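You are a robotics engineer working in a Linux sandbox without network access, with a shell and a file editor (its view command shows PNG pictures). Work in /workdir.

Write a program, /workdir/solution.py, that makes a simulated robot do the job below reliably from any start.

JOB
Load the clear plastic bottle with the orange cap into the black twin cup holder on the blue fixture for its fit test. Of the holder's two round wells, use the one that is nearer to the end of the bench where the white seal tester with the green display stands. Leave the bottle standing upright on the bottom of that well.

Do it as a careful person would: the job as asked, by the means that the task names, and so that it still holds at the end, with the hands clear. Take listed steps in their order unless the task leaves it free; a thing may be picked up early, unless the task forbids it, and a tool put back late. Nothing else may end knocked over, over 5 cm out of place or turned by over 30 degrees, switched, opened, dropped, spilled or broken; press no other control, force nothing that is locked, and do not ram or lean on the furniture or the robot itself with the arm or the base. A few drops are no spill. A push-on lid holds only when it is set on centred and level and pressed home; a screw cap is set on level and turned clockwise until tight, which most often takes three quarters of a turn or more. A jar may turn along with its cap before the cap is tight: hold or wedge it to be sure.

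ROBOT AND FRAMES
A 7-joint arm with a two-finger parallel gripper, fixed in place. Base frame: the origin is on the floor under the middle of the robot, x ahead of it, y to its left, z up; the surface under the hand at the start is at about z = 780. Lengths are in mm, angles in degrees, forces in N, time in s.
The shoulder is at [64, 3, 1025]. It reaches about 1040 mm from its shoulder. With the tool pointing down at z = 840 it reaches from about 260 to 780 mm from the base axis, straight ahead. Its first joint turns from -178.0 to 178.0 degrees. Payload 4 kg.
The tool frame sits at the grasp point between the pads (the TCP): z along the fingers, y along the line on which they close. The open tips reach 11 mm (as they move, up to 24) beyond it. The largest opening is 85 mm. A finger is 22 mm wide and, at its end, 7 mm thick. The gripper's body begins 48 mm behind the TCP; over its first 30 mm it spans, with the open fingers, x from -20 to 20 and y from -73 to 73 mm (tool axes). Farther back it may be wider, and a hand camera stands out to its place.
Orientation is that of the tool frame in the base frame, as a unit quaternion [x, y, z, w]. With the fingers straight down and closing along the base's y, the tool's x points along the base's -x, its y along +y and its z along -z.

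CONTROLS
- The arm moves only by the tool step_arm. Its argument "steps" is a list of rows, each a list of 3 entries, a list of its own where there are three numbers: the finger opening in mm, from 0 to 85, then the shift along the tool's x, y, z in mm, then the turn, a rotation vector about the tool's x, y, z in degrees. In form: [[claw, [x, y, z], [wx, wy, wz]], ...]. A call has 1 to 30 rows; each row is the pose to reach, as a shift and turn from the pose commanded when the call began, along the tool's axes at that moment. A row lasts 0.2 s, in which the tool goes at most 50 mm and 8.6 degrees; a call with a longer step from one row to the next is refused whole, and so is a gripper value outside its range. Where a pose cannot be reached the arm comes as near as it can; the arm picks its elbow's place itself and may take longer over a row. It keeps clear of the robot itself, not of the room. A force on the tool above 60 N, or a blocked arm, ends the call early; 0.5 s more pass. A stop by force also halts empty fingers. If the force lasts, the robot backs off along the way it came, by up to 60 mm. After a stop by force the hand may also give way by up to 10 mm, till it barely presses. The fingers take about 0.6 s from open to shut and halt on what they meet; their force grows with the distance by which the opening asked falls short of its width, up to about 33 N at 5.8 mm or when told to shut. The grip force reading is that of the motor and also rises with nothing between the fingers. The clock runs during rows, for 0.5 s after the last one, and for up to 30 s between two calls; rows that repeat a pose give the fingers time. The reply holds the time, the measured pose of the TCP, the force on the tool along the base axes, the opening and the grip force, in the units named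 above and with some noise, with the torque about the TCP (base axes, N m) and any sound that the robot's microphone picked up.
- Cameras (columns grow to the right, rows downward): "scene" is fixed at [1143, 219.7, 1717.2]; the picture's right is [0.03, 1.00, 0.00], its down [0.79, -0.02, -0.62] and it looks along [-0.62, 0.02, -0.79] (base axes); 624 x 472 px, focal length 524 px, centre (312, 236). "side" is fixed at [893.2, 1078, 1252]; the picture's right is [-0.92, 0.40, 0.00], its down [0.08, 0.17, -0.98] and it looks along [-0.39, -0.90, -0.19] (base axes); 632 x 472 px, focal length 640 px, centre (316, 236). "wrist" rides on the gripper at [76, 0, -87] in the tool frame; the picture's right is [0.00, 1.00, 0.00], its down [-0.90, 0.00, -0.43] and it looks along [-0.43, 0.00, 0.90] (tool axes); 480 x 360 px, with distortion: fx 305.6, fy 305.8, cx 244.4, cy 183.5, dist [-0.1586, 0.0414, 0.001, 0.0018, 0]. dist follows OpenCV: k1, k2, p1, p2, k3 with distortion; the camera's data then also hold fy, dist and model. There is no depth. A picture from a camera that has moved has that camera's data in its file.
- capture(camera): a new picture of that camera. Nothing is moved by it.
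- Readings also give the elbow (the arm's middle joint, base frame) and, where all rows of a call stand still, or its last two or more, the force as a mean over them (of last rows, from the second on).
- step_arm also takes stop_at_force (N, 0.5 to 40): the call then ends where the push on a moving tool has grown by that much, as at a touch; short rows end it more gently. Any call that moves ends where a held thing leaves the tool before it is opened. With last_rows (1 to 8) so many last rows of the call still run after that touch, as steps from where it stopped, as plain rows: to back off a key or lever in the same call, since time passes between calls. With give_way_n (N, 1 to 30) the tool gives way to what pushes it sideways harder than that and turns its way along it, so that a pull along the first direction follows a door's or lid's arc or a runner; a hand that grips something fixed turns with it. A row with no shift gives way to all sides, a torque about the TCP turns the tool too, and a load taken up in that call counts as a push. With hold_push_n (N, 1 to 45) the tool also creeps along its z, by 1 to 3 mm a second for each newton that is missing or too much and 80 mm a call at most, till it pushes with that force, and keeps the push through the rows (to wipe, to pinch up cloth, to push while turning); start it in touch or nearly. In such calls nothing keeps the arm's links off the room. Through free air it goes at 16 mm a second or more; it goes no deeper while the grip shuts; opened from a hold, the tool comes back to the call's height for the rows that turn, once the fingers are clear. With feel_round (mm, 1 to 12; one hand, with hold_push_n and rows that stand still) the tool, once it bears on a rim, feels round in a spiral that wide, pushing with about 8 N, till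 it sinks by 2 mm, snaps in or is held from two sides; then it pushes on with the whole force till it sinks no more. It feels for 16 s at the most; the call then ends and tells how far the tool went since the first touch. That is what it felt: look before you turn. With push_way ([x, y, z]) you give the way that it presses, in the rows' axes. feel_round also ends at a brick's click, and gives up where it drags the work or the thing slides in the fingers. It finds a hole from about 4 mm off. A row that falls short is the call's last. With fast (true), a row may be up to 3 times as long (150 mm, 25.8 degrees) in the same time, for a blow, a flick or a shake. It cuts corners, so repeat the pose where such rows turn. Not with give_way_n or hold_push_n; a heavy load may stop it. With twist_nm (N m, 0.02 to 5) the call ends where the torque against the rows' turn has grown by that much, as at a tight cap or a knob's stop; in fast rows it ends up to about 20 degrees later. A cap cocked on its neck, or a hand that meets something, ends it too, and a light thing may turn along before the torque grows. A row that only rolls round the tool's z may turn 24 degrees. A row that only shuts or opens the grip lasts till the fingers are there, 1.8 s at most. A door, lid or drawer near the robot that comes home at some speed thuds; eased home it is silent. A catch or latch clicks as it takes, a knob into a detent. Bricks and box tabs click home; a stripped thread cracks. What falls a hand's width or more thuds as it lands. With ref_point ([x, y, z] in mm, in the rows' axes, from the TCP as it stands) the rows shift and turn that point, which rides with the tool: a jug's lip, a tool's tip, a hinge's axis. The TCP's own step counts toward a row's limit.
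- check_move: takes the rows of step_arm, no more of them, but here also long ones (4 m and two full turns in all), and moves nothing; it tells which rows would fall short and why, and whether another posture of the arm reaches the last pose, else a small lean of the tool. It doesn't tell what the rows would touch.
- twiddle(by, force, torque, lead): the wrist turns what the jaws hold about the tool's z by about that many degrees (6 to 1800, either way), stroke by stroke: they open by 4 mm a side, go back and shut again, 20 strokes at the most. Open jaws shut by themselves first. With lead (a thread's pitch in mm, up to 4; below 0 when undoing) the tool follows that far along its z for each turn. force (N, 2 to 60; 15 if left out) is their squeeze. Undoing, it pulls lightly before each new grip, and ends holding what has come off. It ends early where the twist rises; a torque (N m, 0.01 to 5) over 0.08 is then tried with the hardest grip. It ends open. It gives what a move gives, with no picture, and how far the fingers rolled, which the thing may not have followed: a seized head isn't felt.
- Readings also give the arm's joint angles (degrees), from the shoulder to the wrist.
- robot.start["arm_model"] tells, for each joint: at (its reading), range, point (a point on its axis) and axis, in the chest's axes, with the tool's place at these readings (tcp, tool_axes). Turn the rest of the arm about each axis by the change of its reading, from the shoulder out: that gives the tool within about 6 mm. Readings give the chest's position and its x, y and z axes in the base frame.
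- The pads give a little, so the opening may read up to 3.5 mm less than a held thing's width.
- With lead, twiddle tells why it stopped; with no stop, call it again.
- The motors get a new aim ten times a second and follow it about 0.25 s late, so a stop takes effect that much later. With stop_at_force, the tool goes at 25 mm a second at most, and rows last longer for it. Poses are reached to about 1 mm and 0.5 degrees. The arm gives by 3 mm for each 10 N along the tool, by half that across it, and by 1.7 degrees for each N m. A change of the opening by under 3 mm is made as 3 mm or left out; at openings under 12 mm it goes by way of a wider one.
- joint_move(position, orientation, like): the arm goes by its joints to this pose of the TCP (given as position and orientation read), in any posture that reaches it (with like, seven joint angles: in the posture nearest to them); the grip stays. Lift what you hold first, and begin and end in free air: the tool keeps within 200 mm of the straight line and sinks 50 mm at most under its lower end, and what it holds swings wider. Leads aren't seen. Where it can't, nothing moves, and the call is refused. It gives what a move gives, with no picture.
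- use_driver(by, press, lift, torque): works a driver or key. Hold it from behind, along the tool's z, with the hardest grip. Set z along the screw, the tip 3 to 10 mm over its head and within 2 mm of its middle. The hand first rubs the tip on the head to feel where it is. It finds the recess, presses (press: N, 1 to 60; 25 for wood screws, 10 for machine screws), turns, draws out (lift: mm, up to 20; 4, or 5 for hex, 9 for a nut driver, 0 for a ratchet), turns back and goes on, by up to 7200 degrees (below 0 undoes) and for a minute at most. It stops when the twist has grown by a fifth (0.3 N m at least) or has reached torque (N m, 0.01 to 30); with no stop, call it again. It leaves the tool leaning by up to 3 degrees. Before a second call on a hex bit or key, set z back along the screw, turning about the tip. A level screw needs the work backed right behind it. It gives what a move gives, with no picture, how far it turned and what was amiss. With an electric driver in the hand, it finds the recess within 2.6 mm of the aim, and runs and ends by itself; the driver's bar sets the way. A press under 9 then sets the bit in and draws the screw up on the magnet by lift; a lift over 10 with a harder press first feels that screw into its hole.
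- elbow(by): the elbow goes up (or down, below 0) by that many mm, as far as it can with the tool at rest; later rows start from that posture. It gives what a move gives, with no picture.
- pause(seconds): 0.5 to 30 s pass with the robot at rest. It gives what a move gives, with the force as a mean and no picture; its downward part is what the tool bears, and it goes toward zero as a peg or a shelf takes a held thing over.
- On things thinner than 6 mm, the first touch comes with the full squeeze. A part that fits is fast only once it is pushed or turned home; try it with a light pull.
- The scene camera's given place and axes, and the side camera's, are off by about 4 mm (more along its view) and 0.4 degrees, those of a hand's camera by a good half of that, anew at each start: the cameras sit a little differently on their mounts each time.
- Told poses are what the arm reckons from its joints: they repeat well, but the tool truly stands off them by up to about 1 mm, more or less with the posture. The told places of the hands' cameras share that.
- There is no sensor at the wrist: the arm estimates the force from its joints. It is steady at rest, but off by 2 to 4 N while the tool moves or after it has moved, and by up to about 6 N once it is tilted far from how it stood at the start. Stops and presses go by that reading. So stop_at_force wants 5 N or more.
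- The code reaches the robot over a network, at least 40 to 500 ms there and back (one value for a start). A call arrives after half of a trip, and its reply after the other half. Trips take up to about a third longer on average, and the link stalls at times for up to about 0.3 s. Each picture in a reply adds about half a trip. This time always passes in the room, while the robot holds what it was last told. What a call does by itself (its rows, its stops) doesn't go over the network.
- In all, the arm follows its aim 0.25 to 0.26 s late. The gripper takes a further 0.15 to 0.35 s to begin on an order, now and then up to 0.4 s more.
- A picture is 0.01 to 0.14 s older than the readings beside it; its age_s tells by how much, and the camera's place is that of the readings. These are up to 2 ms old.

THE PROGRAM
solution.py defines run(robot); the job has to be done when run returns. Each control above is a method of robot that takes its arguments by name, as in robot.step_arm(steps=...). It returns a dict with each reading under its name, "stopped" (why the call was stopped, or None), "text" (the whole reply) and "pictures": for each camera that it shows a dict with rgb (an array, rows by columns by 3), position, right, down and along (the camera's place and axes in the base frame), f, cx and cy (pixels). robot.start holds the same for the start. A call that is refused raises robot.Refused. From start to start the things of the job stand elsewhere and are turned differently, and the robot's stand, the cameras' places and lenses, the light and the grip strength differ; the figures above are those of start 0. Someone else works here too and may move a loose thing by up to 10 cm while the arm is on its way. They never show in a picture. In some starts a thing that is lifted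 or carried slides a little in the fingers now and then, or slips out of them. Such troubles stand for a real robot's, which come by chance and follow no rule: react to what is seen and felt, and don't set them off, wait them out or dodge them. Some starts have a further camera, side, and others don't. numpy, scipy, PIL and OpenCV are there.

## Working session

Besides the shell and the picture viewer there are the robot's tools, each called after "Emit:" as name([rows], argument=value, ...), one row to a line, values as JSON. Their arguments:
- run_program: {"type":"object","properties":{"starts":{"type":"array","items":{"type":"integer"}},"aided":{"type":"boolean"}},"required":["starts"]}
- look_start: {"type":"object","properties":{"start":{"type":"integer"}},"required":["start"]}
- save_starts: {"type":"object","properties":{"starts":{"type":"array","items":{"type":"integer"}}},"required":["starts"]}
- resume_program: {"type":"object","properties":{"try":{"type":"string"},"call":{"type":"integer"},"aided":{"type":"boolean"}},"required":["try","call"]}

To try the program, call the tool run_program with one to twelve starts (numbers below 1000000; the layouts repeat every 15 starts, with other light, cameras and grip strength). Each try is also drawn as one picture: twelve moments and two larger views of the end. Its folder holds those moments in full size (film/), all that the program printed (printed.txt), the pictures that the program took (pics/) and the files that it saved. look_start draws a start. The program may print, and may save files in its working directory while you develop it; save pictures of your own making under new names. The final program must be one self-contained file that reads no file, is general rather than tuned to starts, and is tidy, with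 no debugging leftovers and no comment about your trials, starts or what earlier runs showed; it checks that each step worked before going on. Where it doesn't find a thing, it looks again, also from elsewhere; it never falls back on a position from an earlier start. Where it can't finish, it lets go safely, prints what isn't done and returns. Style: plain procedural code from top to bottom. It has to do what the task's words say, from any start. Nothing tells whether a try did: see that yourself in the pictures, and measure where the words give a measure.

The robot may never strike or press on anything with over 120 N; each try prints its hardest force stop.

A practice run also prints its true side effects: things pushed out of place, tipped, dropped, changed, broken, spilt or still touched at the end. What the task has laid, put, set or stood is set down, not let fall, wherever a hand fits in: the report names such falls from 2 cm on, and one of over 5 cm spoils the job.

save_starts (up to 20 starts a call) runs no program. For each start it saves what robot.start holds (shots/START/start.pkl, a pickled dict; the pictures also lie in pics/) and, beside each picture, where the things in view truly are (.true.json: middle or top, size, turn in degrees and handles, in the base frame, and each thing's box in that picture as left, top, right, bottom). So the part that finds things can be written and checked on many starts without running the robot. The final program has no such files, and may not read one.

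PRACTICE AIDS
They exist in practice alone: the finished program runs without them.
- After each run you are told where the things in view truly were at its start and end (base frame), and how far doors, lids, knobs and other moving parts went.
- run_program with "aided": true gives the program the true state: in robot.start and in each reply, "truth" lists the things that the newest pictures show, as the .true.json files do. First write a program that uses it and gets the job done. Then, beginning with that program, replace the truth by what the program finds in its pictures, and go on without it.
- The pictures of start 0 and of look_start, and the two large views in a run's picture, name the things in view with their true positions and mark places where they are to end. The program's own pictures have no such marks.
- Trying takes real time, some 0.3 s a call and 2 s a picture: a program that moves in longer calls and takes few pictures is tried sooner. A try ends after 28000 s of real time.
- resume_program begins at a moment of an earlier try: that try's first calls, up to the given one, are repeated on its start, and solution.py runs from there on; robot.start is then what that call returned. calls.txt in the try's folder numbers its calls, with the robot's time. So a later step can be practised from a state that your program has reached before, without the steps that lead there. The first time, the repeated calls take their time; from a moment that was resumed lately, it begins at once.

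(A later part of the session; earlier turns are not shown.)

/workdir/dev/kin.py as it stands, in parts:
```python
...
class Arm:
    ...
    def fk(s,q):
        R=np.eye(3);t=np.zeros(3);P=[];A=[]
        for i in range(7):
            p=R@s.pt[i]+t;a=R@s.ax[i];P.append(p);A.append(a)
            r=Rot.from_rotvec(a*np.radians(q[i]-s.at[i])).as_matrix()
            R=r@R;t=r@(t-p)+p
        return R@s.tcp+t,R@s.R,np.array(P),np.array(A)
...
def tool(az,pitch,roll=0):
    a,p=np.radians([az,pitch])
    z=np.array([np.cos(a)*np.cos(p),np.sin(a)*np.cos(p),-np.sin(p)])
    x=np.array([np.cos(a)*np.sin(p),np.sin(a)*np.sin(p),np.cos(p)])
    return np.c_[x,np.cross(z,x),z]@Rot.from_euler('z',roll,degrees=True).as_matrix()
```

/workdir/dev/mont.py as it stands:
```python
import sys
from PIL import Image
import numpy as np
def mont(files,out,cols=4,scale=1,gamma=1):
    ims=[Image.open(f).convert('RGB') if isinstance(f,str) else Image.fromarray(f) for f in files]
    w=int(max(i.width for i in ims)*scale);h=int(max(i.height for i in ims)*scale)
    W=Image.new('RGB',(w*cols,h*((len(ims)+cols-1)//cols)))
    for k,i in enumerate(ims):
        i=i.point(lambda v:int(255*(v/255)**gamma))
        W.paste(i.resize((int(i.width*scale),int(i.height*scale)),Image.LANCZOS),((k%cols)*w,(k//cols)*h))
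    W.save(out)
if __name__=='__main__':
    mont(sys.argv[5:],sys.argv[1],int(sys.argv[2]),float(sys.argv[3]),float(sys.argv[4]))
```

View /tmp/a.png

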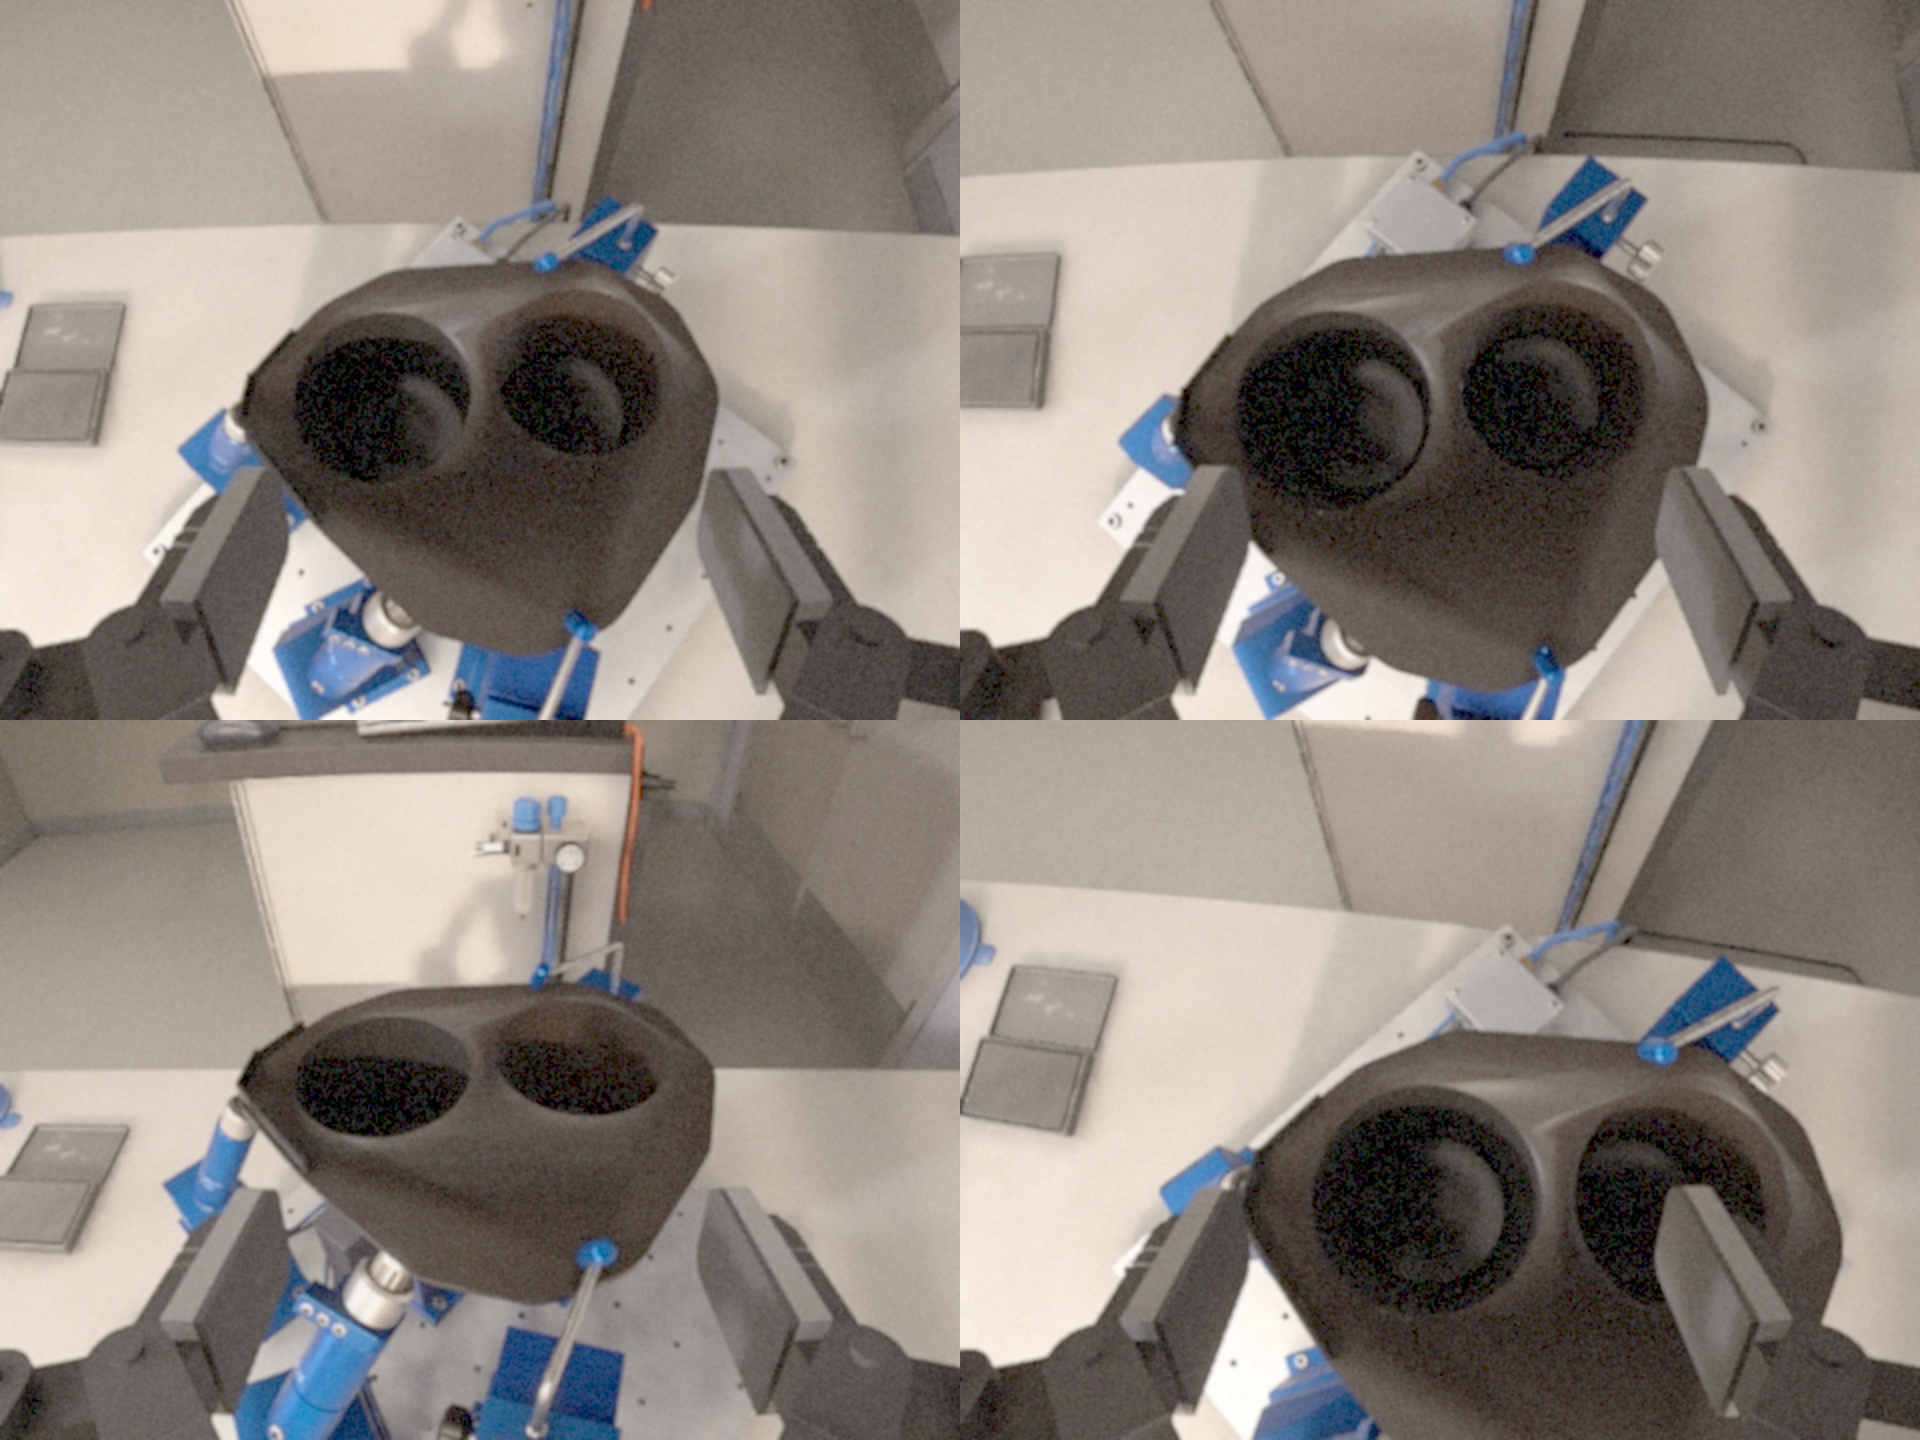

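View /tmp/b.png

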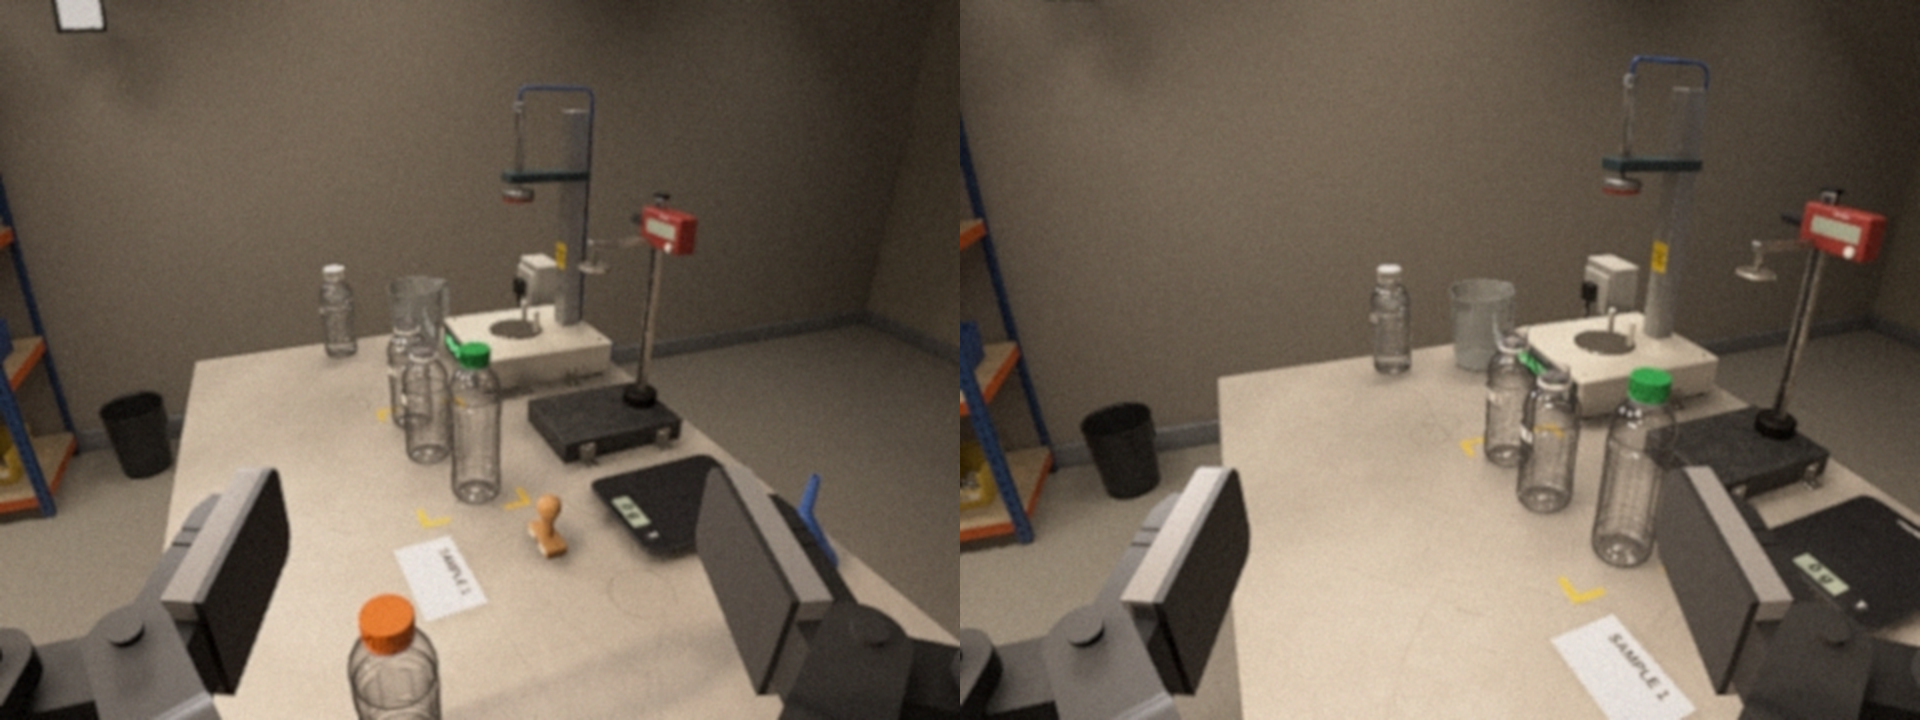

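```bash
cd /workdir; cat > dev/cam.py <<'E'
import numpy as np, cv2, json, pickle
from scipy import ndimage as ndi
def project(c,P):
    d=np.asarray(P,float)-c['position']
    z=d@np.asarray(c['along']); x=d@np.asarray(c['right'])/z; y=d@np.asarray(c['down'])/z
    if 'dist' in c:
        k1,k2,p1,p2,k3=c['dist']; r=x*x+y*y; g=1+k1*r+k2*r*r+k3*r**3
        x,y=x*g+2*p1*x*y+p2*(r+2*x*x),y*g+p1*(r+2*y*y)+2*p2*x*y
    return np.stack([c['f']*x+c['cx'],c.get('fy',c['f'])*y+c['cy']],-1)
def rays(c,uv):
    uv=np.asarray(uv,float).reshape(-1,1,2)
    K=np.array([[c['f'],0,c['cx']],[0,c.get('fy',c['f']),c['cy']],[0,0,1]])
    n=cv2.undistortPointsIter(uv,K,np.array(c.get('dist',np.zeros(5)),float),None,None,(3,30,1e-6)).reshape(-1,2)
    return n[:,:1]*c['right']+n[:,1:]*c['down']+c['along']
def onplane(c,uv,z):
    d=rays(c,uv); return c['position']+d*((z-c['position'][2])/d[:,2:])
def load(f):
    c=json.load(open(f.replace('.png','.json')))
    for k in('position','right','down','along'): c[k]=np.array(c[k])
    c['rgb']=cv2.imread(f)[...,::-1].copy(); return c
E
cat > /tmp/fit.py <<'E'
import sys,glob;sys.path.insert(0,'/workdir/dev')
from cam import *
from mont import mont
from scipy.optimize import minimize
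np.set_printoptions(precision=2,suppress=True,linewidth=160)
C=[load(f) for f in sorted(glob.glob('runs/002_start0/pics/*wrist.png'))[1:9]]
G=[ndi.gaussian_filter(np.sqrt(c['rgb'].mean(2).clip(0,60)+2),1.0) for c in C]
t=np.linspace(0,2*np.pi,90,endpoint=False)
def circ(p,dr=0):
    x=(p[3]+dr)*np.cos(t);y=(p[3]+dr)*np.sin(t)
    return np.c_[p[0]+x,p[1]+y,p[2]+p[4]*x/100+p[5]*y/100]
def sc(p):
    s=0
    for c,g in zip(C,G):
        a=project(c,circ(p,1.5));b=project(c,circ(p,-1.5))
        s+=np.clip(ndi.map_coordinates(g,a.T[::-1],order=1)-ndi.map_coordinates(g,b.T[::-1],order=1),-1,1).mean()
    return -s
R=[]
for p0 in([820,112,1010,45,0,0],[830,10,1010,45,0,0]):
    best=None
    rng=np.random.default_rng(0)
    for k in range(25):
        r=minimize(sc,np.array(p0)+rng.normal(size=6)*[5,5,8,3,2,2],method='Powell')
        if best is None or r.fun<best.fun: best=r
    print(best.x,best.fun);R.append(best.x)
out=[]
for c in C:
    im=cv2.resize((255*(c['rgb']/255)**.45).astype(np.uint8),None,fx=2,fy=2,interpolation=cv2.INTER_CUBIC)
    for p in R:
        for u in project(c,circ(p)): cv2.circle(im,tuple(np.round(u*2+.5).astype(int)),1,(0,255,0),-1)
    out.append(im[:560,150:800].copy())
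mont(out,'/tmp/a.png',3)
E
python3 /tmp/fit.py
```

```text
[ 819.13  111.24 1014.15   42.97   -0.14    1.28] -7.244194697018114
[ 831.96   13.1  1014.48   42.89   -0.57    1.43] -5.842566121078426
```

View /tmp/a.png

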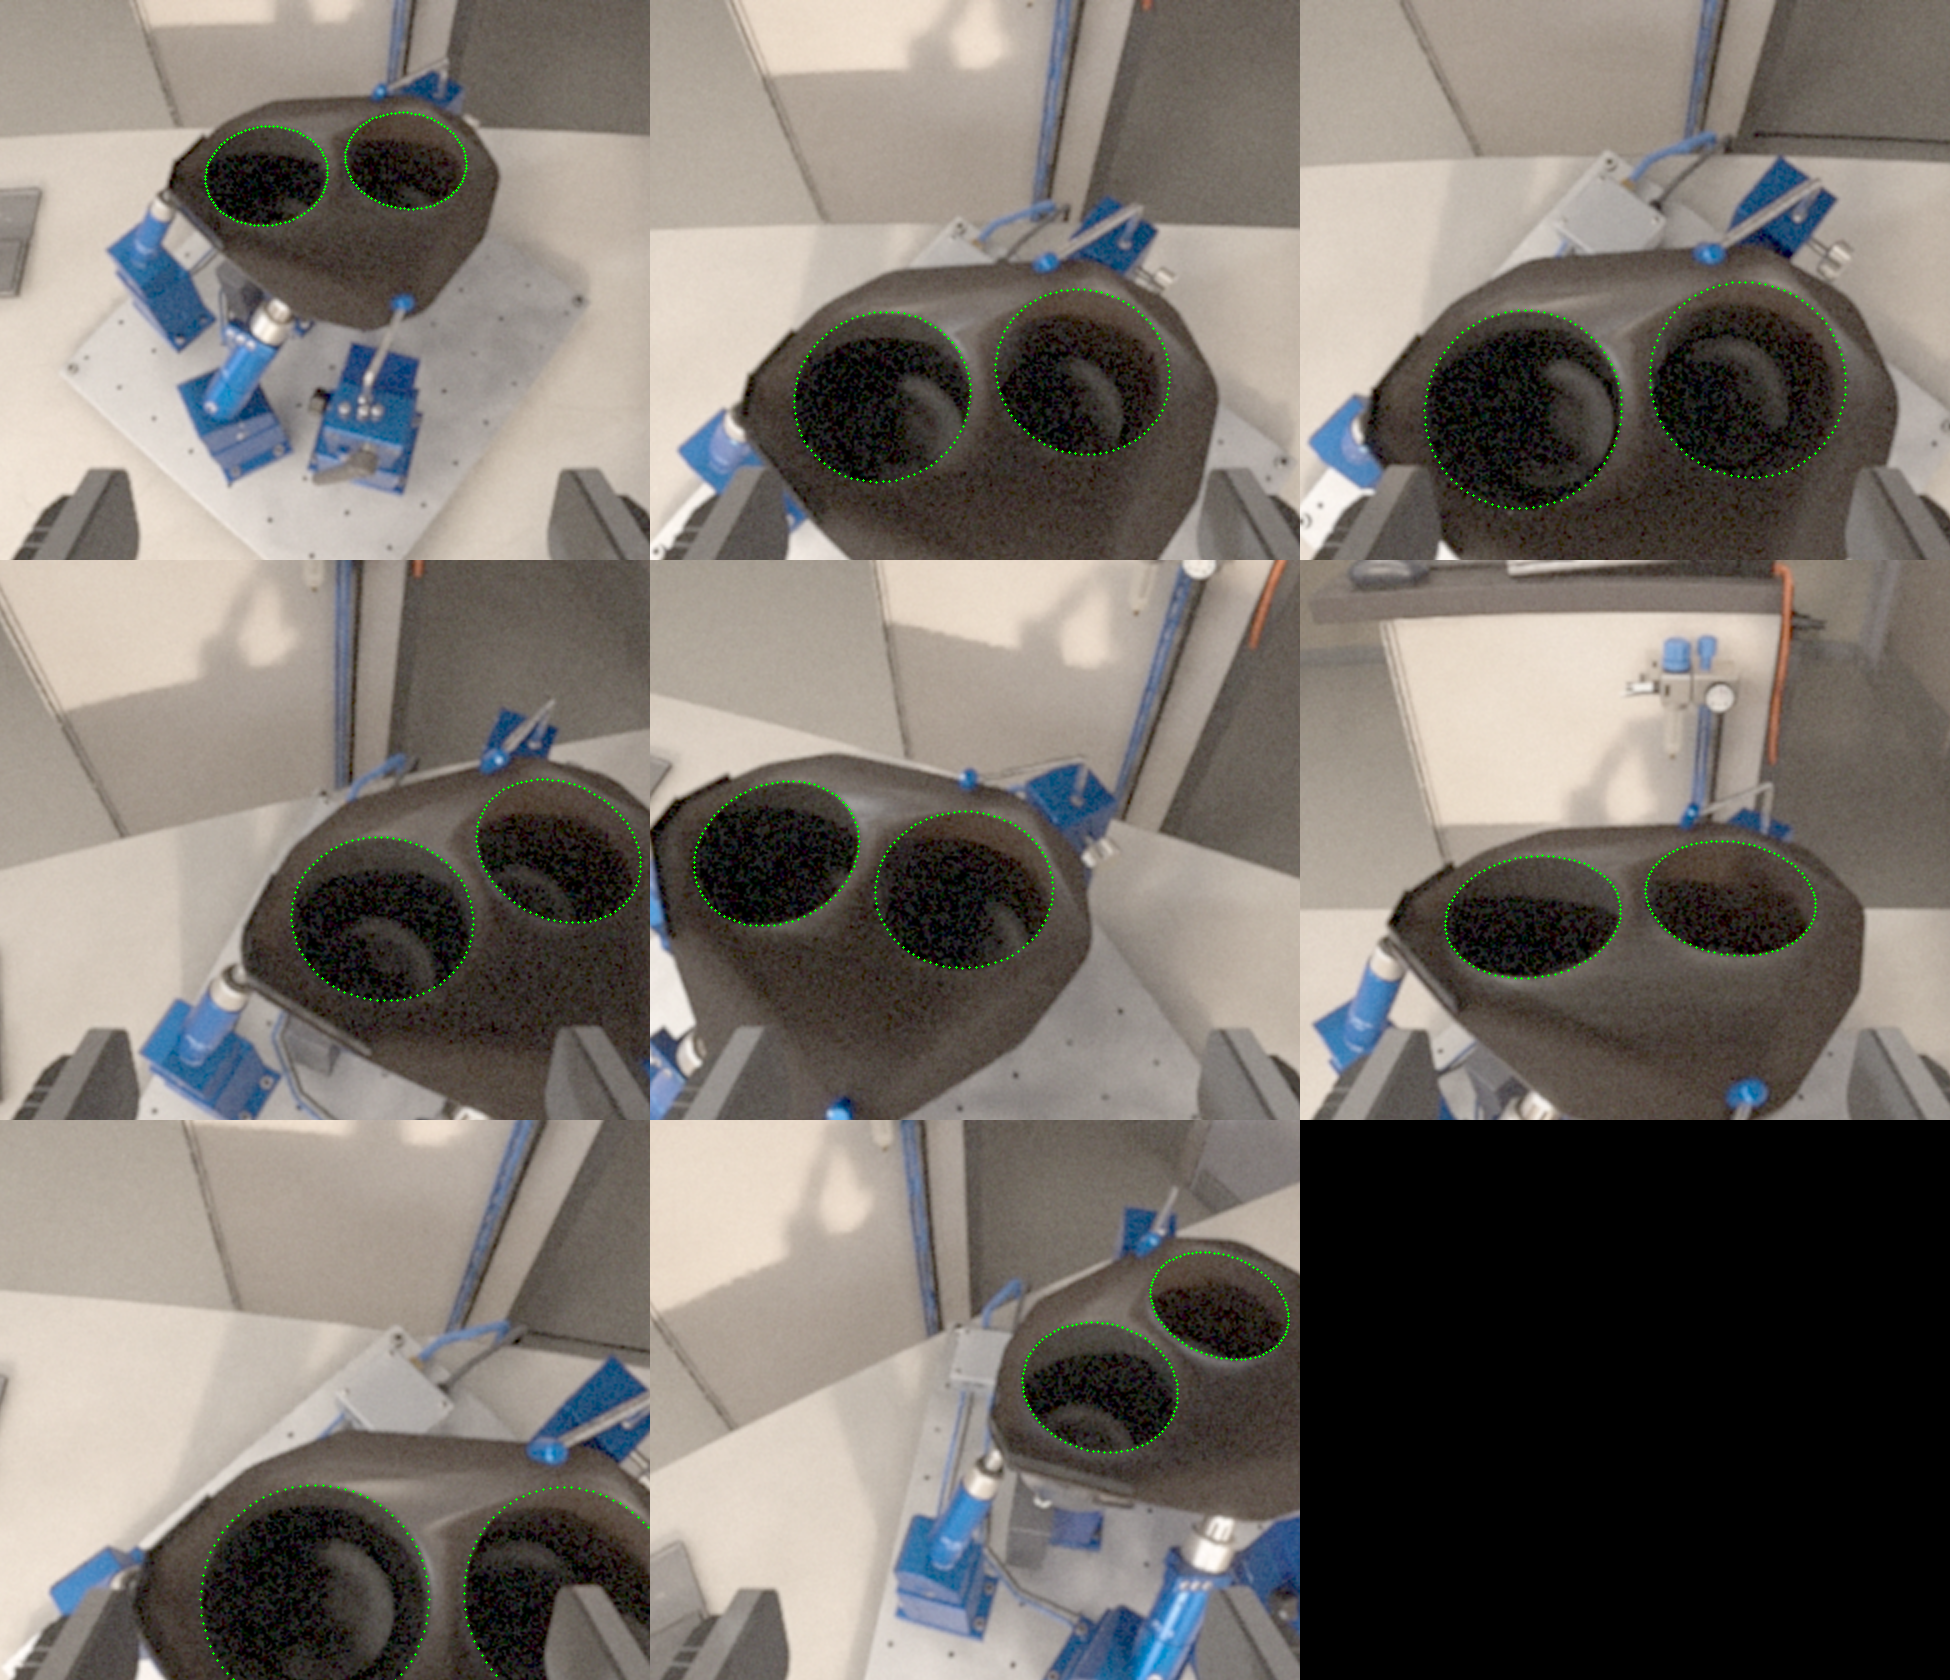

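```bash
cd /workdir; cat >> dev/cam.py <<'E'
def tri(*cu):
    A=np.zeros((3,3));b=np.zeros(3)
    for c,uv in cu:
        d=rays(c,uv)[0];d/=np.linalg.norm(d);M=np.eye(3)-np.outer(d,d);A+=M;b+=M@c['position']
    return np.linalg.solve(A,b)
E
cat > /tmp/t.py <<'E'
import sys;sys.path.insert(0,'/workdir/dev')
from cam import *
np.set_printoptions(precision=1,suppress=True)
L=lambda i,c:load(f'shots/{i}/pics/000_{c}.png')
print('pole',tri((L(0,'scene'),(281,113)),(L(0,'side'),(569,372))))
print('pole7',onplane(L(7,'scene'),(1178-640,318),740),onplane(L(6,'scene'),(474,168),740))
a=load('runs/002_start0/pics/025_wrist.png');b=load('runs/002_start0/pics/028_wrist.png')
print('tester platter',tri((a,(257,164.5)),(b,((1605-960)/2,171.5))))
print('display',tri((a,(226,172)),(b,((1531-960)/2,180))))
print('green cap',tri((a,(237,177)),(b,((1650-960)/2,192))))
print('bench edge',onplane(L(0,'scene'),[(10,176),(600,164)],780),onplane(L(3,'scene'),[(355,646-480),(37,680-480),(520,460)],780),onplane(b,[(130,190),(230,172)],780))
print('plate',onplane(load('runs/002_start0/pics/003_wrist.png'),[(106,185),(248,311),(369,151)],800))
# bottle profile
c=L(2,'side');P=np.array([329,333,0.])
im=cv2.resize(c['rgb'],None,fx=6,fy=6,interpolation=cv2.INTER_CUBIC)
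c2=L(12,'side');im2=cv2.resize(c2['rgb'],None,fx=6,fy=6,interpolation=cv2.INTER_CUBIC)
for c,P,im in((c,P,im),(c2,np.array([250,224,0.]),im2)):
    d=P-c['position'];n=np.array([-d[1],d[0],0]);n/=np.linalg.norm(n)
    top=project(c,P+[0,0,965]);m=(c['rgb'][...,0].astype(int)-c['rgb'][...,2]>110);m[:int(top[1])-30]=0
    off=np.array([np.nonzero(m)[1].mean(),np.nonzero(m)[0].mean()])-top;print(off)
    for h in range(0,200,10):
        for r in(0,10,20,30,36.5,-36.5,-30,-20,-10):
            u=(project(c,P+n*r+[0,0,780+h])+off)*6+2.5
            cv2.circle(im,tuple(u.round().astype(int)),2,(0,255,0) if h%50 else (255,0,0),-1)
out=np.hstack([im[1850:2832,850:1500] for im in [cv2.resize(L(2,'side')['rgb'],None,fx=6,fy=6,interpolation=cv2.INTER_CUBIC)]]+[im2[1800:2782,1950:2500]])
cv2.imwrite('/tmp/a.png',out[...,::-1])
E
python3 /tmp/t.py
```

```text
pole [-67.8 164.4 741.2]
pole7 [[-50.7 163.1 740. ]] [[-66.6 176.8 740. ]]
tester platter [ 857.4 1281.9  864. ]
display [ 739.7 1328.7  829.2]
green cap [647.9 907.  999.6]
bench edge [[ 195.4 -507.7  780. ]
 [ 196.5  982.5  780. ]] [[ 260.1 -742.   780. ]
 [1119.7 -744.2  780. ]
 [ 301.6  253.9  780. ]] [[ 213.2 1534.3  780. ]
 [ 611.7 1569.   780. ]]
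plate [[ 747.1  340.7  800. ]
 [ 514.2   53.7  800. ]
 [ 822.7 -200.4  800. ]]
[-4.8  4. ]
[-4.3 -3. ]
```

View /tmp/a.png

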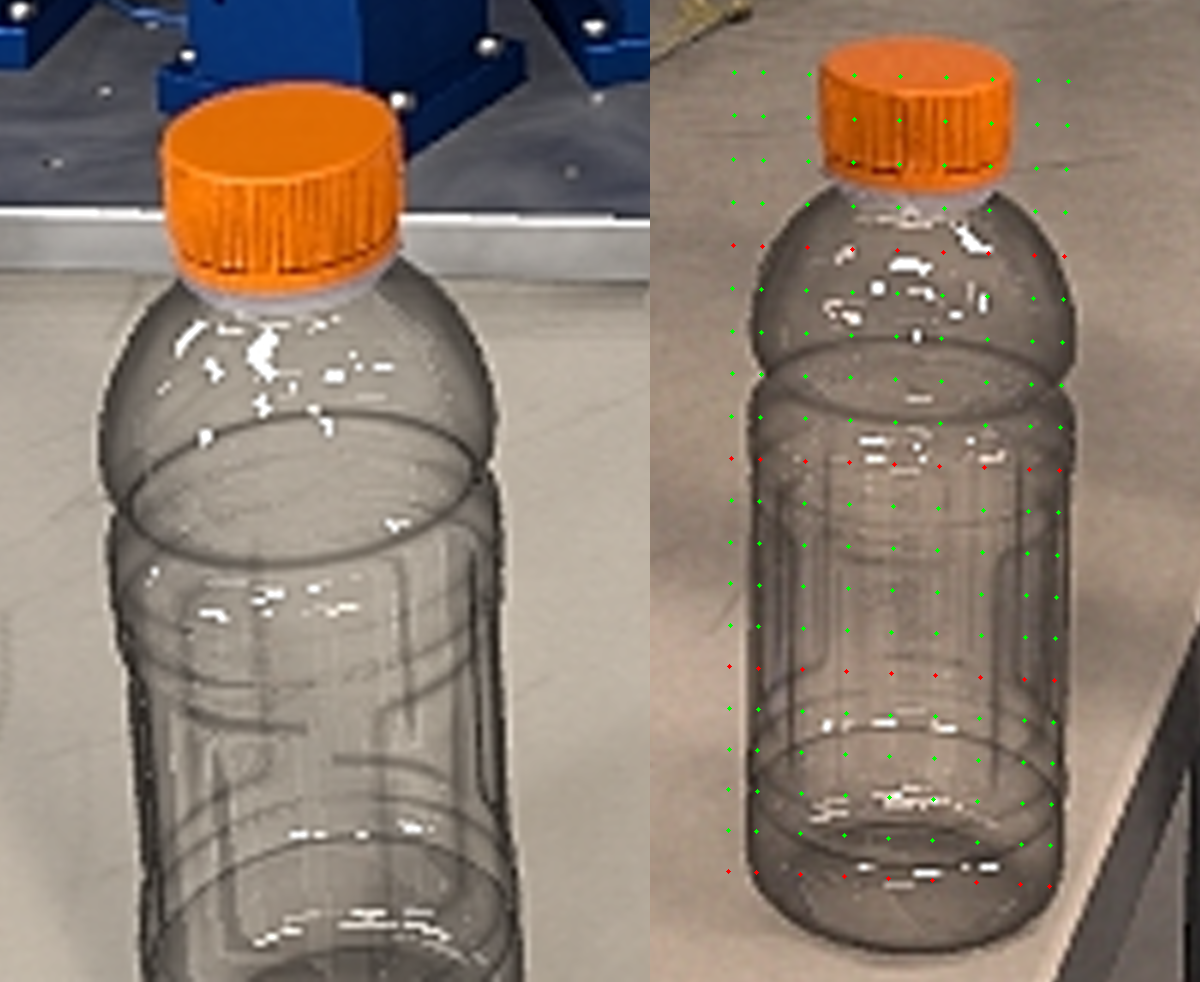

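```bash
cd /workdir; cat > dev/aided1.py <<'E'
import pickle
POLE=np.array([-65.,168.])
def ik_up(A,p,R,q0,it=60):
    q=np.array(q0,float)
    for k in range(it):
        t,Q,P,Ax=A.fk(q)
        e=np.r_[p-t,300*Rot.from_matrix(R@Q.T).as_rotvec()]
        J=np.vstack([np.cross(Ax,t-P).T,300*Ax.T])
        Ji=J.T@np.linalg.inv(J@J.T+200*np.eye(6))
        d=np.degrees(Ji@e)
        if k<it-15:
            g=np.zeros(7);g[2]=-q[2]*.5
            d+=g-Ji@(J@g)
        elif np.linalg.norm(e)<.3: return q
        q=np.clip(q+d*min(1,15/np.abs(d).max()),A.rng[:,0],A.rng[:,1])
    return None
def run(robot):
    A=Arm(robot.start); S={'r':robot.start}; log=[]
    def truth(r,name):
        for t in r.get('truth',[]):
            if t['name']==name: return t
    def show(name,r):
        S['r']=r
        b=truth(r,'plastic bottle');c=truth(r,'bottle cap')
        print(name,r['time'],r['position'],'F',r['force'],'w',r['grip_width'],r['grasp_force'],np.round(r['joint angles']),r['stopped'],list(r.get('pictures',{})),b and (b['centre'],b['tilt']),c and c['centre'],r.get('sound',''))
        log.append((name,r))
    def jm(p,R,name,like=None):
        p=np.array(p,float)
        if like is None: like=ik_up(A,p,R,[np.degrees(np.arctan2(p[1],p[0]-60)),10,0,80,0,30,0])
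        show(name,robot.joint_move(position=p.tolist(),orientation=Rot.from_matrix(R).as_quat().tolist(),like=like.tolist()))
    def cap(name,cam='wrist'): show(name+'_'+cam,robot.capture(camera=cam))
    def glide(p,R,claw,name,step=25,**kw):
        p=np.array(p,float);p0=np.array(S['r']['position']);R0=Rot.from_quat(S['r']['orientation']).as_matrix()
        d=R0.T@(p-p0);w=Rot.from_matrix(R0.T@R).as_rotvec(degrees=True)
        n=int(min(30,max(2,np.ceil(1.5*max(np.linalg.norm(d)/step,np.linalg.norm(w)/7)))))
        u=np.arange(1,n+1)/n;u=u*u*(3-2*u)
        show(name,robot.step_arm(steps=[[claw,(d*k).tolist(),(w*k).tolist()] for k in u],**kw))
    jm((560,60,1250),tool(0,45),'survey');cap('survey')
    well=truth(S['r'],'front cup well')
    glide((740,60,1180),tool(0,45),85,'near');cap('near')
    well=truth(S['r'],'front cup well') or well or truth(robot.start,'front cup well')
    W=np.array(well['top'])
    glide(W+[-60,-30,220],tool(0,50),85,'near2');cap('near2')
    glide(W+[-120,60,230],tool(-15,35),85,'near3');cap('near3')
    glide((560,60,1250),tool(0,35),85,'back')
    jm((280,560,1200),tool(60,0),'left');cap('left')
    jm((280,-520,1200),tool(-60,0),'right');cap('right')
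    jm((560,60,1250),tool(0,35),'back')
    cap('b','scene')
    B=np.array(truth(S['r'],'plastic bottle')['centre']);B[2]=965
    PI=30
    rad=np.degrees(np.arctan2(B[1],B[0]-60));best=None
    for off in range(0,91,10):
        R=tool(rad+off,PI);c=0;qs=[]
        for p in(B-R[:,2]*90+[0,0,60],B):
            q=ik_up(A,p,R,qs[-1] if qs else [rad-off,10,0,110,off*.6,-40,0])
            if q is None: c=1e9;break
            qs.append(q);c+=max(0,q[3]-130)*5+max(0,abs(q[5])-100)*5+off*.3
        if best is None or c<best[0]: best=(c,off,qs)
    print('plan',best)
    R=tool(rad+best[1],PI)
    jm(B-R[:,2]*90+[0,0,60],R,'pre',best[2][0]);cap('pre');cap('pre','scene')
    B=np.array(truth(S['r'],'plastic bottle')['centre']);B[2]=965
    glide(B-R[:,2]*60+[0,0,10],R,85,'pre2');cap('pre2')
    B=np.array(truth(S['r'],'plastic bottle')['centre']);B[2]=965
    glide(B,R,85,'at',step=15);cap('at')
    show('shut',robot.step_arm(steps=[[0,[0,0,0],[0,0,0]]]));cap('shut')
    glide(B+[0,0,30],R,0,'lift',step=10);cap('lift')
    glide(B+[0,0,280],R,0,'up');cap('up');cap('up','scene')
    R=tool(np.degrees(np.arctan2(W[1],W[0]-60)),PI)
    glide([W[0],W[1],1245],R,0,'over',step=35);cap('over');cap('over','scene')
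    if S['r']['grip_width']>30:
        glide([W[0],W[1],1210],R,0,'rim',step=10);cap('rim')
        glide([W[0],W[1],1115],R,0,'down',step=5,stop_at_force=6);cap('down')
        show('pause',robot.pause(seconds=.5))
        show('open',robot.step_arm(steps=[[85,[0,0,0],[0,0,0]]]));cap('open')
        glide(np.array(S['r']['position'])-R[:,2]*90+[0,0,20],R,85,'off');cap('off');cap('off','scene')
    else:
        glide((500,200,1250),tool(20,45),85,'lost');cap('lost');cap('lost','scene')
    pickle.dump(log,open('log.pkl','wb'))
E
cat dev/kin.py dev/aided1.py > solution.py
```

```text
(no output)
```

Emit:
run_program(starts=[0,3,12], aided=true)

```text
start 0: the program crashed; ended at 10 s after 2 calls; force stops 0; side effects: none; picture: runs/003_start0/film.png
truly, at the start (base frame, mm): plastic bottle middle [456.0, 544.0, 875.0], turned -162.0 degrees; front cup well top [820.0, 112.0, 936.0], turned -129.0 degrees; clamp lever middle [624.0, 55.0, 954.0], turned to 0.0 degrees (shut 0.0, open 75.0); front hold-down finger middle [696.0, 30.0, 1019.0], turned to 0.0 degrees (shut 0.0, open 80.0); black star knob middle [669.0, 73.0, 960.0], turned to 0.0 degrees (shut 0.0, open 270.0); brass thumb screw middle [636.0, 47.0, 921.0], turned to 0.0 degrees (shut 0.0, open 360.0); front probe tip middle [725.0, 96.0, 1004.0], slid to 3.2 (shut 0.0, open 4.0)
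truly, at the end (base frame, mm): plastic bottle middle [456.0, 544.0, 875.0], turned -162.0 degrees; front cup well top [820.0, 112.0, 936.0], turned -129.0 degrees; front hold-down finger middle [696.0, 30.0, 1019.0], turned to 0.0 degrees (shut 0.0, open 80.0); front probe tip middle [725.0, 96.0, 1004.0], slid to 3.2 (shut 0.0, open 4.0); clamp lever middle [624.0, 55.0, 954.0], turned to 0.0 degrees (shut 0.0, open 75.0); black star knob middle [669.0, 73.0, 960.0], turned to 0.0 degrees (shut 0.0, open 270.0); twin cup holder middle [815.0, 57.0, 969.0], turned -129.0 degrees; left probe tip middle [814.0, 179.0, 1008.0], slid to 3.0 (shut 0.0, open 4.0); rear hold-down finger middle [900.0, 12.0, 1020.0], turned to -0.0 degrees (shut 0.0, open 80.0)
truly, parts that move: clamp lever turns from 0 (shut) to 75 (open) degrees: 0 at the start, 0 to 0 on the way, 0 at the end; front hold-down finger turns from 0 (shut) to 80 (open) degrees: 0 at the start, 0 to 0 on the way, 0 at the end; black star knob turns from 0 (shut) to 270 (open) degrees: 0 at the start, 0 to 0 on the way, 0 at the end; brass thumb screw turns from 0 (shut) to 360 (open) degrees: 0 at the start, 0 to 0 on the way, 0 at the end; front probe tip slides from 0 (shut) to 4 (open) mm: 3.2 at the start, 3.2 to 3.2 on the way, 3.2 at the end; left probe tip slides from 0 (shut) to 4 (open) mm: 3 at the start, 3 to 3 on the way, 3 at the end; rear hold-down finger turns from 0 (shut) to 80 (open) degrees: -0 at the start, -0 to -0 on the way, -0 at the end
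survey 8.7 [559.5, 60.4, 1249.9] F [-2.0, 0.8, -0.4] w 85.2 0.0 [ 17.  -4.   5.  89.  12.  51. -16.] None [] ([456.0, 544.0, 875.0], 0) None 
Traceback (most recent call last):
  File "solution.py", line 68, in run
    jm((560,60,1250),tool(0,45),'survey');cap('survey')
                                          ~~~^^^^^^^^^^
  File "solution.py", line 61, in cap
    def cap(name,cam='wrist'): show(name+'_'+cam,robot.capture(camera=cam))
                               ~~~~^^^^^^^^^^^^^^^^^^^^^^^^^^^^^^^^^^^^^^^^
  File "solution.py", line 55, in show
    print(name,r['time'],r['position'],'F',r['force'],'w',r['grip_width'],r['grasp_force'],np.round(r['joint angles']),r['stopped'],list(r.get('pictures',{})),b and (b['centre'],b['tilt']),c and c['centre'],r.get('sound',''))
               ~^^^^^^^^
KeyError: 'time'

start 3: the program crashed; ended at 9 s after 2 calls; force stops 0; side effects: none; picture: runs/003_start3/film.png
truly, at the start (base frame, mm): plastic bottle middle [444.0, 99.0, 875.0], turned -171.0 degrees; front cup well top [870.0, 12.0, 936.0], turned -129.0 degrees; bottle cap middle [444.0, 99.0, 965.0], turned -171.0 degrees; clamp lever middle [674.0, -45.0, 954.0], turned to 0.0 degrees (shut 0.0, open 75.0); black star knob middle [719.0, -27.0, 960.0], turned to 0.0 degrees (shut 0.0, open 270.0); brass thumb screw middle [686.0, -53.0, 921.0], turned to 0.0 degrees (shut 0.0, open 360.0); front hold-down finger middle [746.0, -70.0, 1019.0], turned to 0.0 degrees (shut 0.0, open 80.0)
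truly, at the end (base frame, mm): plastic bottle middle [444.0, 99.0, 875.0], turned -171.0 degrees; front cup well top [870.0, 12.0, 936.0], turned -129.0 degrees; bottle cap middle [444.0, 99.0, 965.0], turned -171.0 degrees; front hold-down finger middle [746.0, -70.0, 1019.0], turned to 0.0 degrees (shut 0.0, open 80.0); front probe tip middle [775.0, -4.0, 1004.0], slid to 3.2 (shut 0.0, open 4.0); clamp lever middle [674.0, -45.0, 954.0], turned to 0.0 degrees (shut 0.0, open 75.0); black star knob middle [719.0, -27.0, 960.0], turned to 0.0 degrees (shut 0.0, open 270.0); brass thumb screw middle [686.0, -53.0, 921.0], turned to 0.0 degrees (shut 0.0, open 360.0); left probe tip middle [864.0, 79.0, 1008.0], slid to 3.0 (shut 0.0, open 4.0); twin cup holder middle [865.0, -43.0, 969.0], turned -129.0 degrees
truly, parts that move: clamp lever turns from 0 (shut) to 75 (open) degrees: 0 at the start, 0 to 0 on the way, 0 at the end; black star knob turns from 0 (shut) to 270 (open) degrees: 0 at the start, 0 to 0 on the way, 0 at the end; brass thumb screw turns from 0 (shut) to 360 (open) degrees: 0 at the start, 0 to 0 on the way, 0 at the end; front hold-down finger turns from 0 (shut) to 80 (open) degrees: 0 at the start, 0 to 0 on the way, 0 at the end; front probe tip slides from 0 (shut) to 4 (open) mm: 3.2 at the start, 3.2 to 3.2 on the way, 3.2 at the end; left probe tip slides from 0 (shut) to 4 (open) mm: 3 at the start, 3 to 3 on the way, 3 at the end
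survey 8.5 [559.5, 60.3, 1249.7] F [2.9, 1.2, 1.4] w 85.1 0.2 [ 14.  -4.   2.  89.  11.  51. -16.] None [] ([444.0, 99.0, 875.0], 0) [444.0, 99.0, 965.0] 
Traceback (most recent call last):
  File "solution.py", line 68, in run
    jm((560,60,1250),tool(0,45),'survey');cap('survey')
                                          ~~~^^^^^^^^^^
  File "solution.py", line 61, in cap
    def cap(name,cam='wrist'): show(name+'_'+cam,robot.capture(camera=cam))
                               ~~~~^^^^^^^^^^^^^^^^^^^^^^^^^^^^^^^^^^^^^^^^
  File "solution.py", line 55, in show
    print(name,r['time'],r['position'],'F',r['force'],'w',r['grip_width'],r['grasp_force'],np.round(r['joint angles']),r['stopped'],list(r.get('pictures',{})),b and (b['centre'],b['tilt']),c and c['centre'],r.get('sound',''))
               ~^^^^^^^^
KeyError: 'time'

start 12: the program crashed; ended at 9 s after 2 calls; force stops 0; side effects: none; picture: runs/003_start12/film.png
truly, at the start (base frame, mm): plastic bottle middle [250.0, 224.0, 875.0], turned -131.0 degrees; front cup well top [820.0, 112.0, 936.0], turned -129.0 degrees; bottle cap middle [250.0, 224.0, 965.0], turned -131.0 degrees; clamp lever middle [624.0, 55.0, 954.0], turned to 0.0 degrees (shut 0.0, open 75.0); front hold-down finger middle [696.0, 30.0, 1019.0], turned to 0.0 degrees (shut 0.0, open 80.0); black star knob middle [669.0, 73.0, 960.0], turned to 0.0 degrees (shut 0.0, open 270.0); brass thumb screw middle [636.0, 47.0, 921.0], turned to 0.0 degrees (shut 0.0, open 360.0); front probe tip middle [725.0, 96.0, 1004.0], slid to 3.2 (shut 0.0, open 4.0)
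truly, at the end (base frame, mm): plastic bottle middle [250.0, 224.0, 875.0], turned -131.0 degrees; front cup well top [820.0, 112.0, 936.0], turned -129.0 degrees; front hold-down finger middle [696.0, 30.0, 1019.0], turned to 0.0 degrees (shut 0.0, open 80.0); front probe tip middle [725.0, 96.0, 1004.0], slid to 3.2 (shut 0.0, open 4.0); clamp lever middle [624.0, 55.0, 954.0], turned to 0.0 degrees (shut 0.0, open 75.0); black star knob middle [669.0, 73.0, 960.0], turned to 0.0 degrees (shut 0.0, open 270.0); twin cup holder middle [815.0, 57.0, 969.0], turned -129.0 degrees; left probe tip middle [814.0, 179.0, 1008.0], slid to 3.0 (shut 0.0, open 4.0); rear hold-down finger middle [900.0, 12.0, 1020.0], turned to -0.0 degrees (shut 0.0, open 80.0); bottle cap middle [250.0, 224.0, 965.0], turned -131.0 degrees
truly, parts that move: clamp lever turns from 0 (shut) to 75 (open) degrees: 0 at the start, 0 to 0 on the way, 0 at the end; front hold-down finger turns from 0 (shut) to 80 (open) degrees: 0 at the start, 0 to 0 on the way, 0 at the end; black star knob turns from 0 (shut) to 270 (open) degrees: 0 at the start, 0 to 0 on the way, 0 at the end; brass thumb screw turns from 0 (shut) to 360 (open) degrees: 0 at the start, 0 to 0 on the way, 0 at the end; front probe tip slides from 0 (shut) to 4 (open) mm: 3.2 at the start, 3.2 to 3.2 on the way, 3.2 at the end; left probe tip slides from 0 (shut) to 4 (open) mm: 3 at the start, 3 to 3 on the way, 3 at the end; rear hold-down finger turns from 0 (shut) to 80 (open) degrees: -0 at the start, -0 to -0 on the way, -0 at the end
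survey 8.4 [559.6, 60.3, 1250.2] F [0.8, 2.3, 2.8] w 85.1 0.2 [ 18.  -4.   5.  89.  12.  51. -16.] None [] ([250.0, 224.0, 875.0], 0) [250.0, 224.0, 965.0] 
Traceback (most recent call last):
  File "solution.py", line 68, in run
    jm((560,60,1250),tool(0,45),'survey');cap('survey')
                                          ~~~^^^^^^^^^^
  File "solution.py", line 61, in cap
    def cap(name,cam='wrist'): show(name+'_'+cam,robot.capture(camera=cam))
                               ~~~~^^^^^^^^^^^^^^^^^^^^^^^^^^^^^^^^^^^^^^^^
  File "solution.py", line 55, in show
    print(name,r['time'],r['position'],'F',r['force'],'w',r['grip_width'],r['grasp_force'],np.round(r['joint angles']),r['stopped'],list(r.get('pictures',{})),b and (b['centre'],b['tilt']),c and c['centre'],r.get('sound',''))
               ~^^^^^^^^
KeyError: 'time'
```

```bash
cd /workdir; python3 - <<'E'
s=open('dev/aided1.py').read()
old=s[s.index("        S['r']=r\n"):s.index("        log.append((name,r))")]
s=s.replace(old,"        S['r']={**S['r'],**r}\n")
s=s.replace("        log.append((name,r))","        log.append((name,r));pickle.dump(log,open('log.pkl','wb'))")
s=s.replace("    print('plan',best)\n","")
open('dev/aided1.py','w').write(s)
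E
cat > dev/showlog.py <<'E'
import sys,pickle,numpy as np
for d in sys.argv[1:]:
    print('==',d)
    for name,r in pickle.load(open(d+'/log.pkl','rb')):
        T={t['name']:t for t in r.get('truth',[])};b=T.get('plastic bottle')
        if 'time' in r:
            print(name,r['time'],r['position'],'F',r['force'],'w',r['grip_width'],r['grasp_force'],np.round(r['joint angles']).astype(int).tolist(),r['stopped'] or '',list(r.get('pictures',{})) or '',b and (b['centre'],b['tilt']),[l for l in r['text'].split('\n') if l.split(':')[0] not in r or 'sound' in l])
E
cat dev/kin.py dev/aided1.py > solution.py
```

```text
(no output)
```

Emit:
run_program(starts=[3], aided=true)

```text
start 3: the program ran to its end; ended at 80 s after 42 calls; force stops 0; side effects: none; picture: runs/004_start3/film.png
truly, at the start (base frame, mm): plastic bottle middle [444.0, 99.0, 875.0], turned -171.0 degrees; front cup well top [870.0, 12.0, 936.0], turned -129.0 degrees; bottle cap middle [444.0, 99.0, 965.0], turned -171.0 degrees; clamp lever middle [674.0, -45.0, 954.0], turned to 0.0 degrees (shut 0.0, open 75.0); black star knob middle [719.0, -27.0, 960.0], turned to 0.0 degrees (shut 0.0, open 270.0); brass thumb screw middle [686.0, -53.0, 921.0], turned to 0.0 degrees (shut 0.0, open 360.0); front hold-down finger middle [746.0, -70.0, 1019.0], turned to 0.0 degrees (shut 0.0, open 80.0)
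truly, at the end (base frame, mm): plastic bottle middle [866.0, 12.0, 1032.0], turned 126.0 degrees; front cup well top [870.0, 12.0, 936.0], turned -129.0 degrees; bottle cap middle [866.0, 12.0, 1121.0], turned 126.0 degrees; front probe tip middle [775.0, -4.0, 1004.0], slid to 3.4 (shut 0.0, open 4.0); front hold-down finger middle [746.0, -70.0, 1019.0], turned to 0.0 degrees (shut 0.0, open 80.0); left probe tip middle [864.0, 79.0, 1008.0], slid to 2.9 (shut 0.0, open 4.0); twin cup holder middle [865.0, -43.0, 969.0], turned -129.0 degrees; black star knob middle [719.0, -27.0, 960.0], turned to 0.0 degrees (shut 0.0, open 270.0); rear hold-down finger middle [950.0, -88.0, 1020.0], turned to -0.0 degrees (shut 0.0, open 80.0); clamp lever middle [674.0, -45.0, 954.0], turned to 0.0 degrees (shut 0.0, open 75.0); brass thumb screw middle [686.0, -53.0, 921.0], turned to 0.0 degrees (shut 0.0, open 360.0); rear steel lock screw middle [955.0, -144.0, 964.0], turned to 0.0 degrees (shut 0.0, open 180.0)
truly, parts that move: clamp lever turns from 0 (shut) to 75 (open) degrees: 0 at the start, 0 to 0 on the way, 0 at the end; black star knob turns from 0 (shut) to 270 (open) degrees: 0 at the start, 0 to 0 on the way, 0 at the end; brass thumb screw turns from 0 (shut) to 360 (open) degrees: 0 at the start, 0 to 0 on the way, 0 at the end; front hold-down finger turns from 0 (shut) to 80 (open) degrees: 0 at the start, 0 to 0 on the way, 0 at the end; front probe tip slides from 0 (shut) to 4 (open) mm: 3.2 at the start, 3.2 to 3.4 on the way, 3.4 at the end; left probe tip slides from 0 (shut) to 4 (open) mm: 3 at the start, 2.9 to 3 on the way, 2.9 at the end; rear hold-down finger turns from 0 (shut) to 80 (open) degrees: -0 at the start, -0 to -0 on the way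, -0 at the end; front finger sleeve slides from 0 (shut) to 1 (open) mm: 0.1 at the start, 0.1 to 0.1 on the way, 0.1 at the end
```

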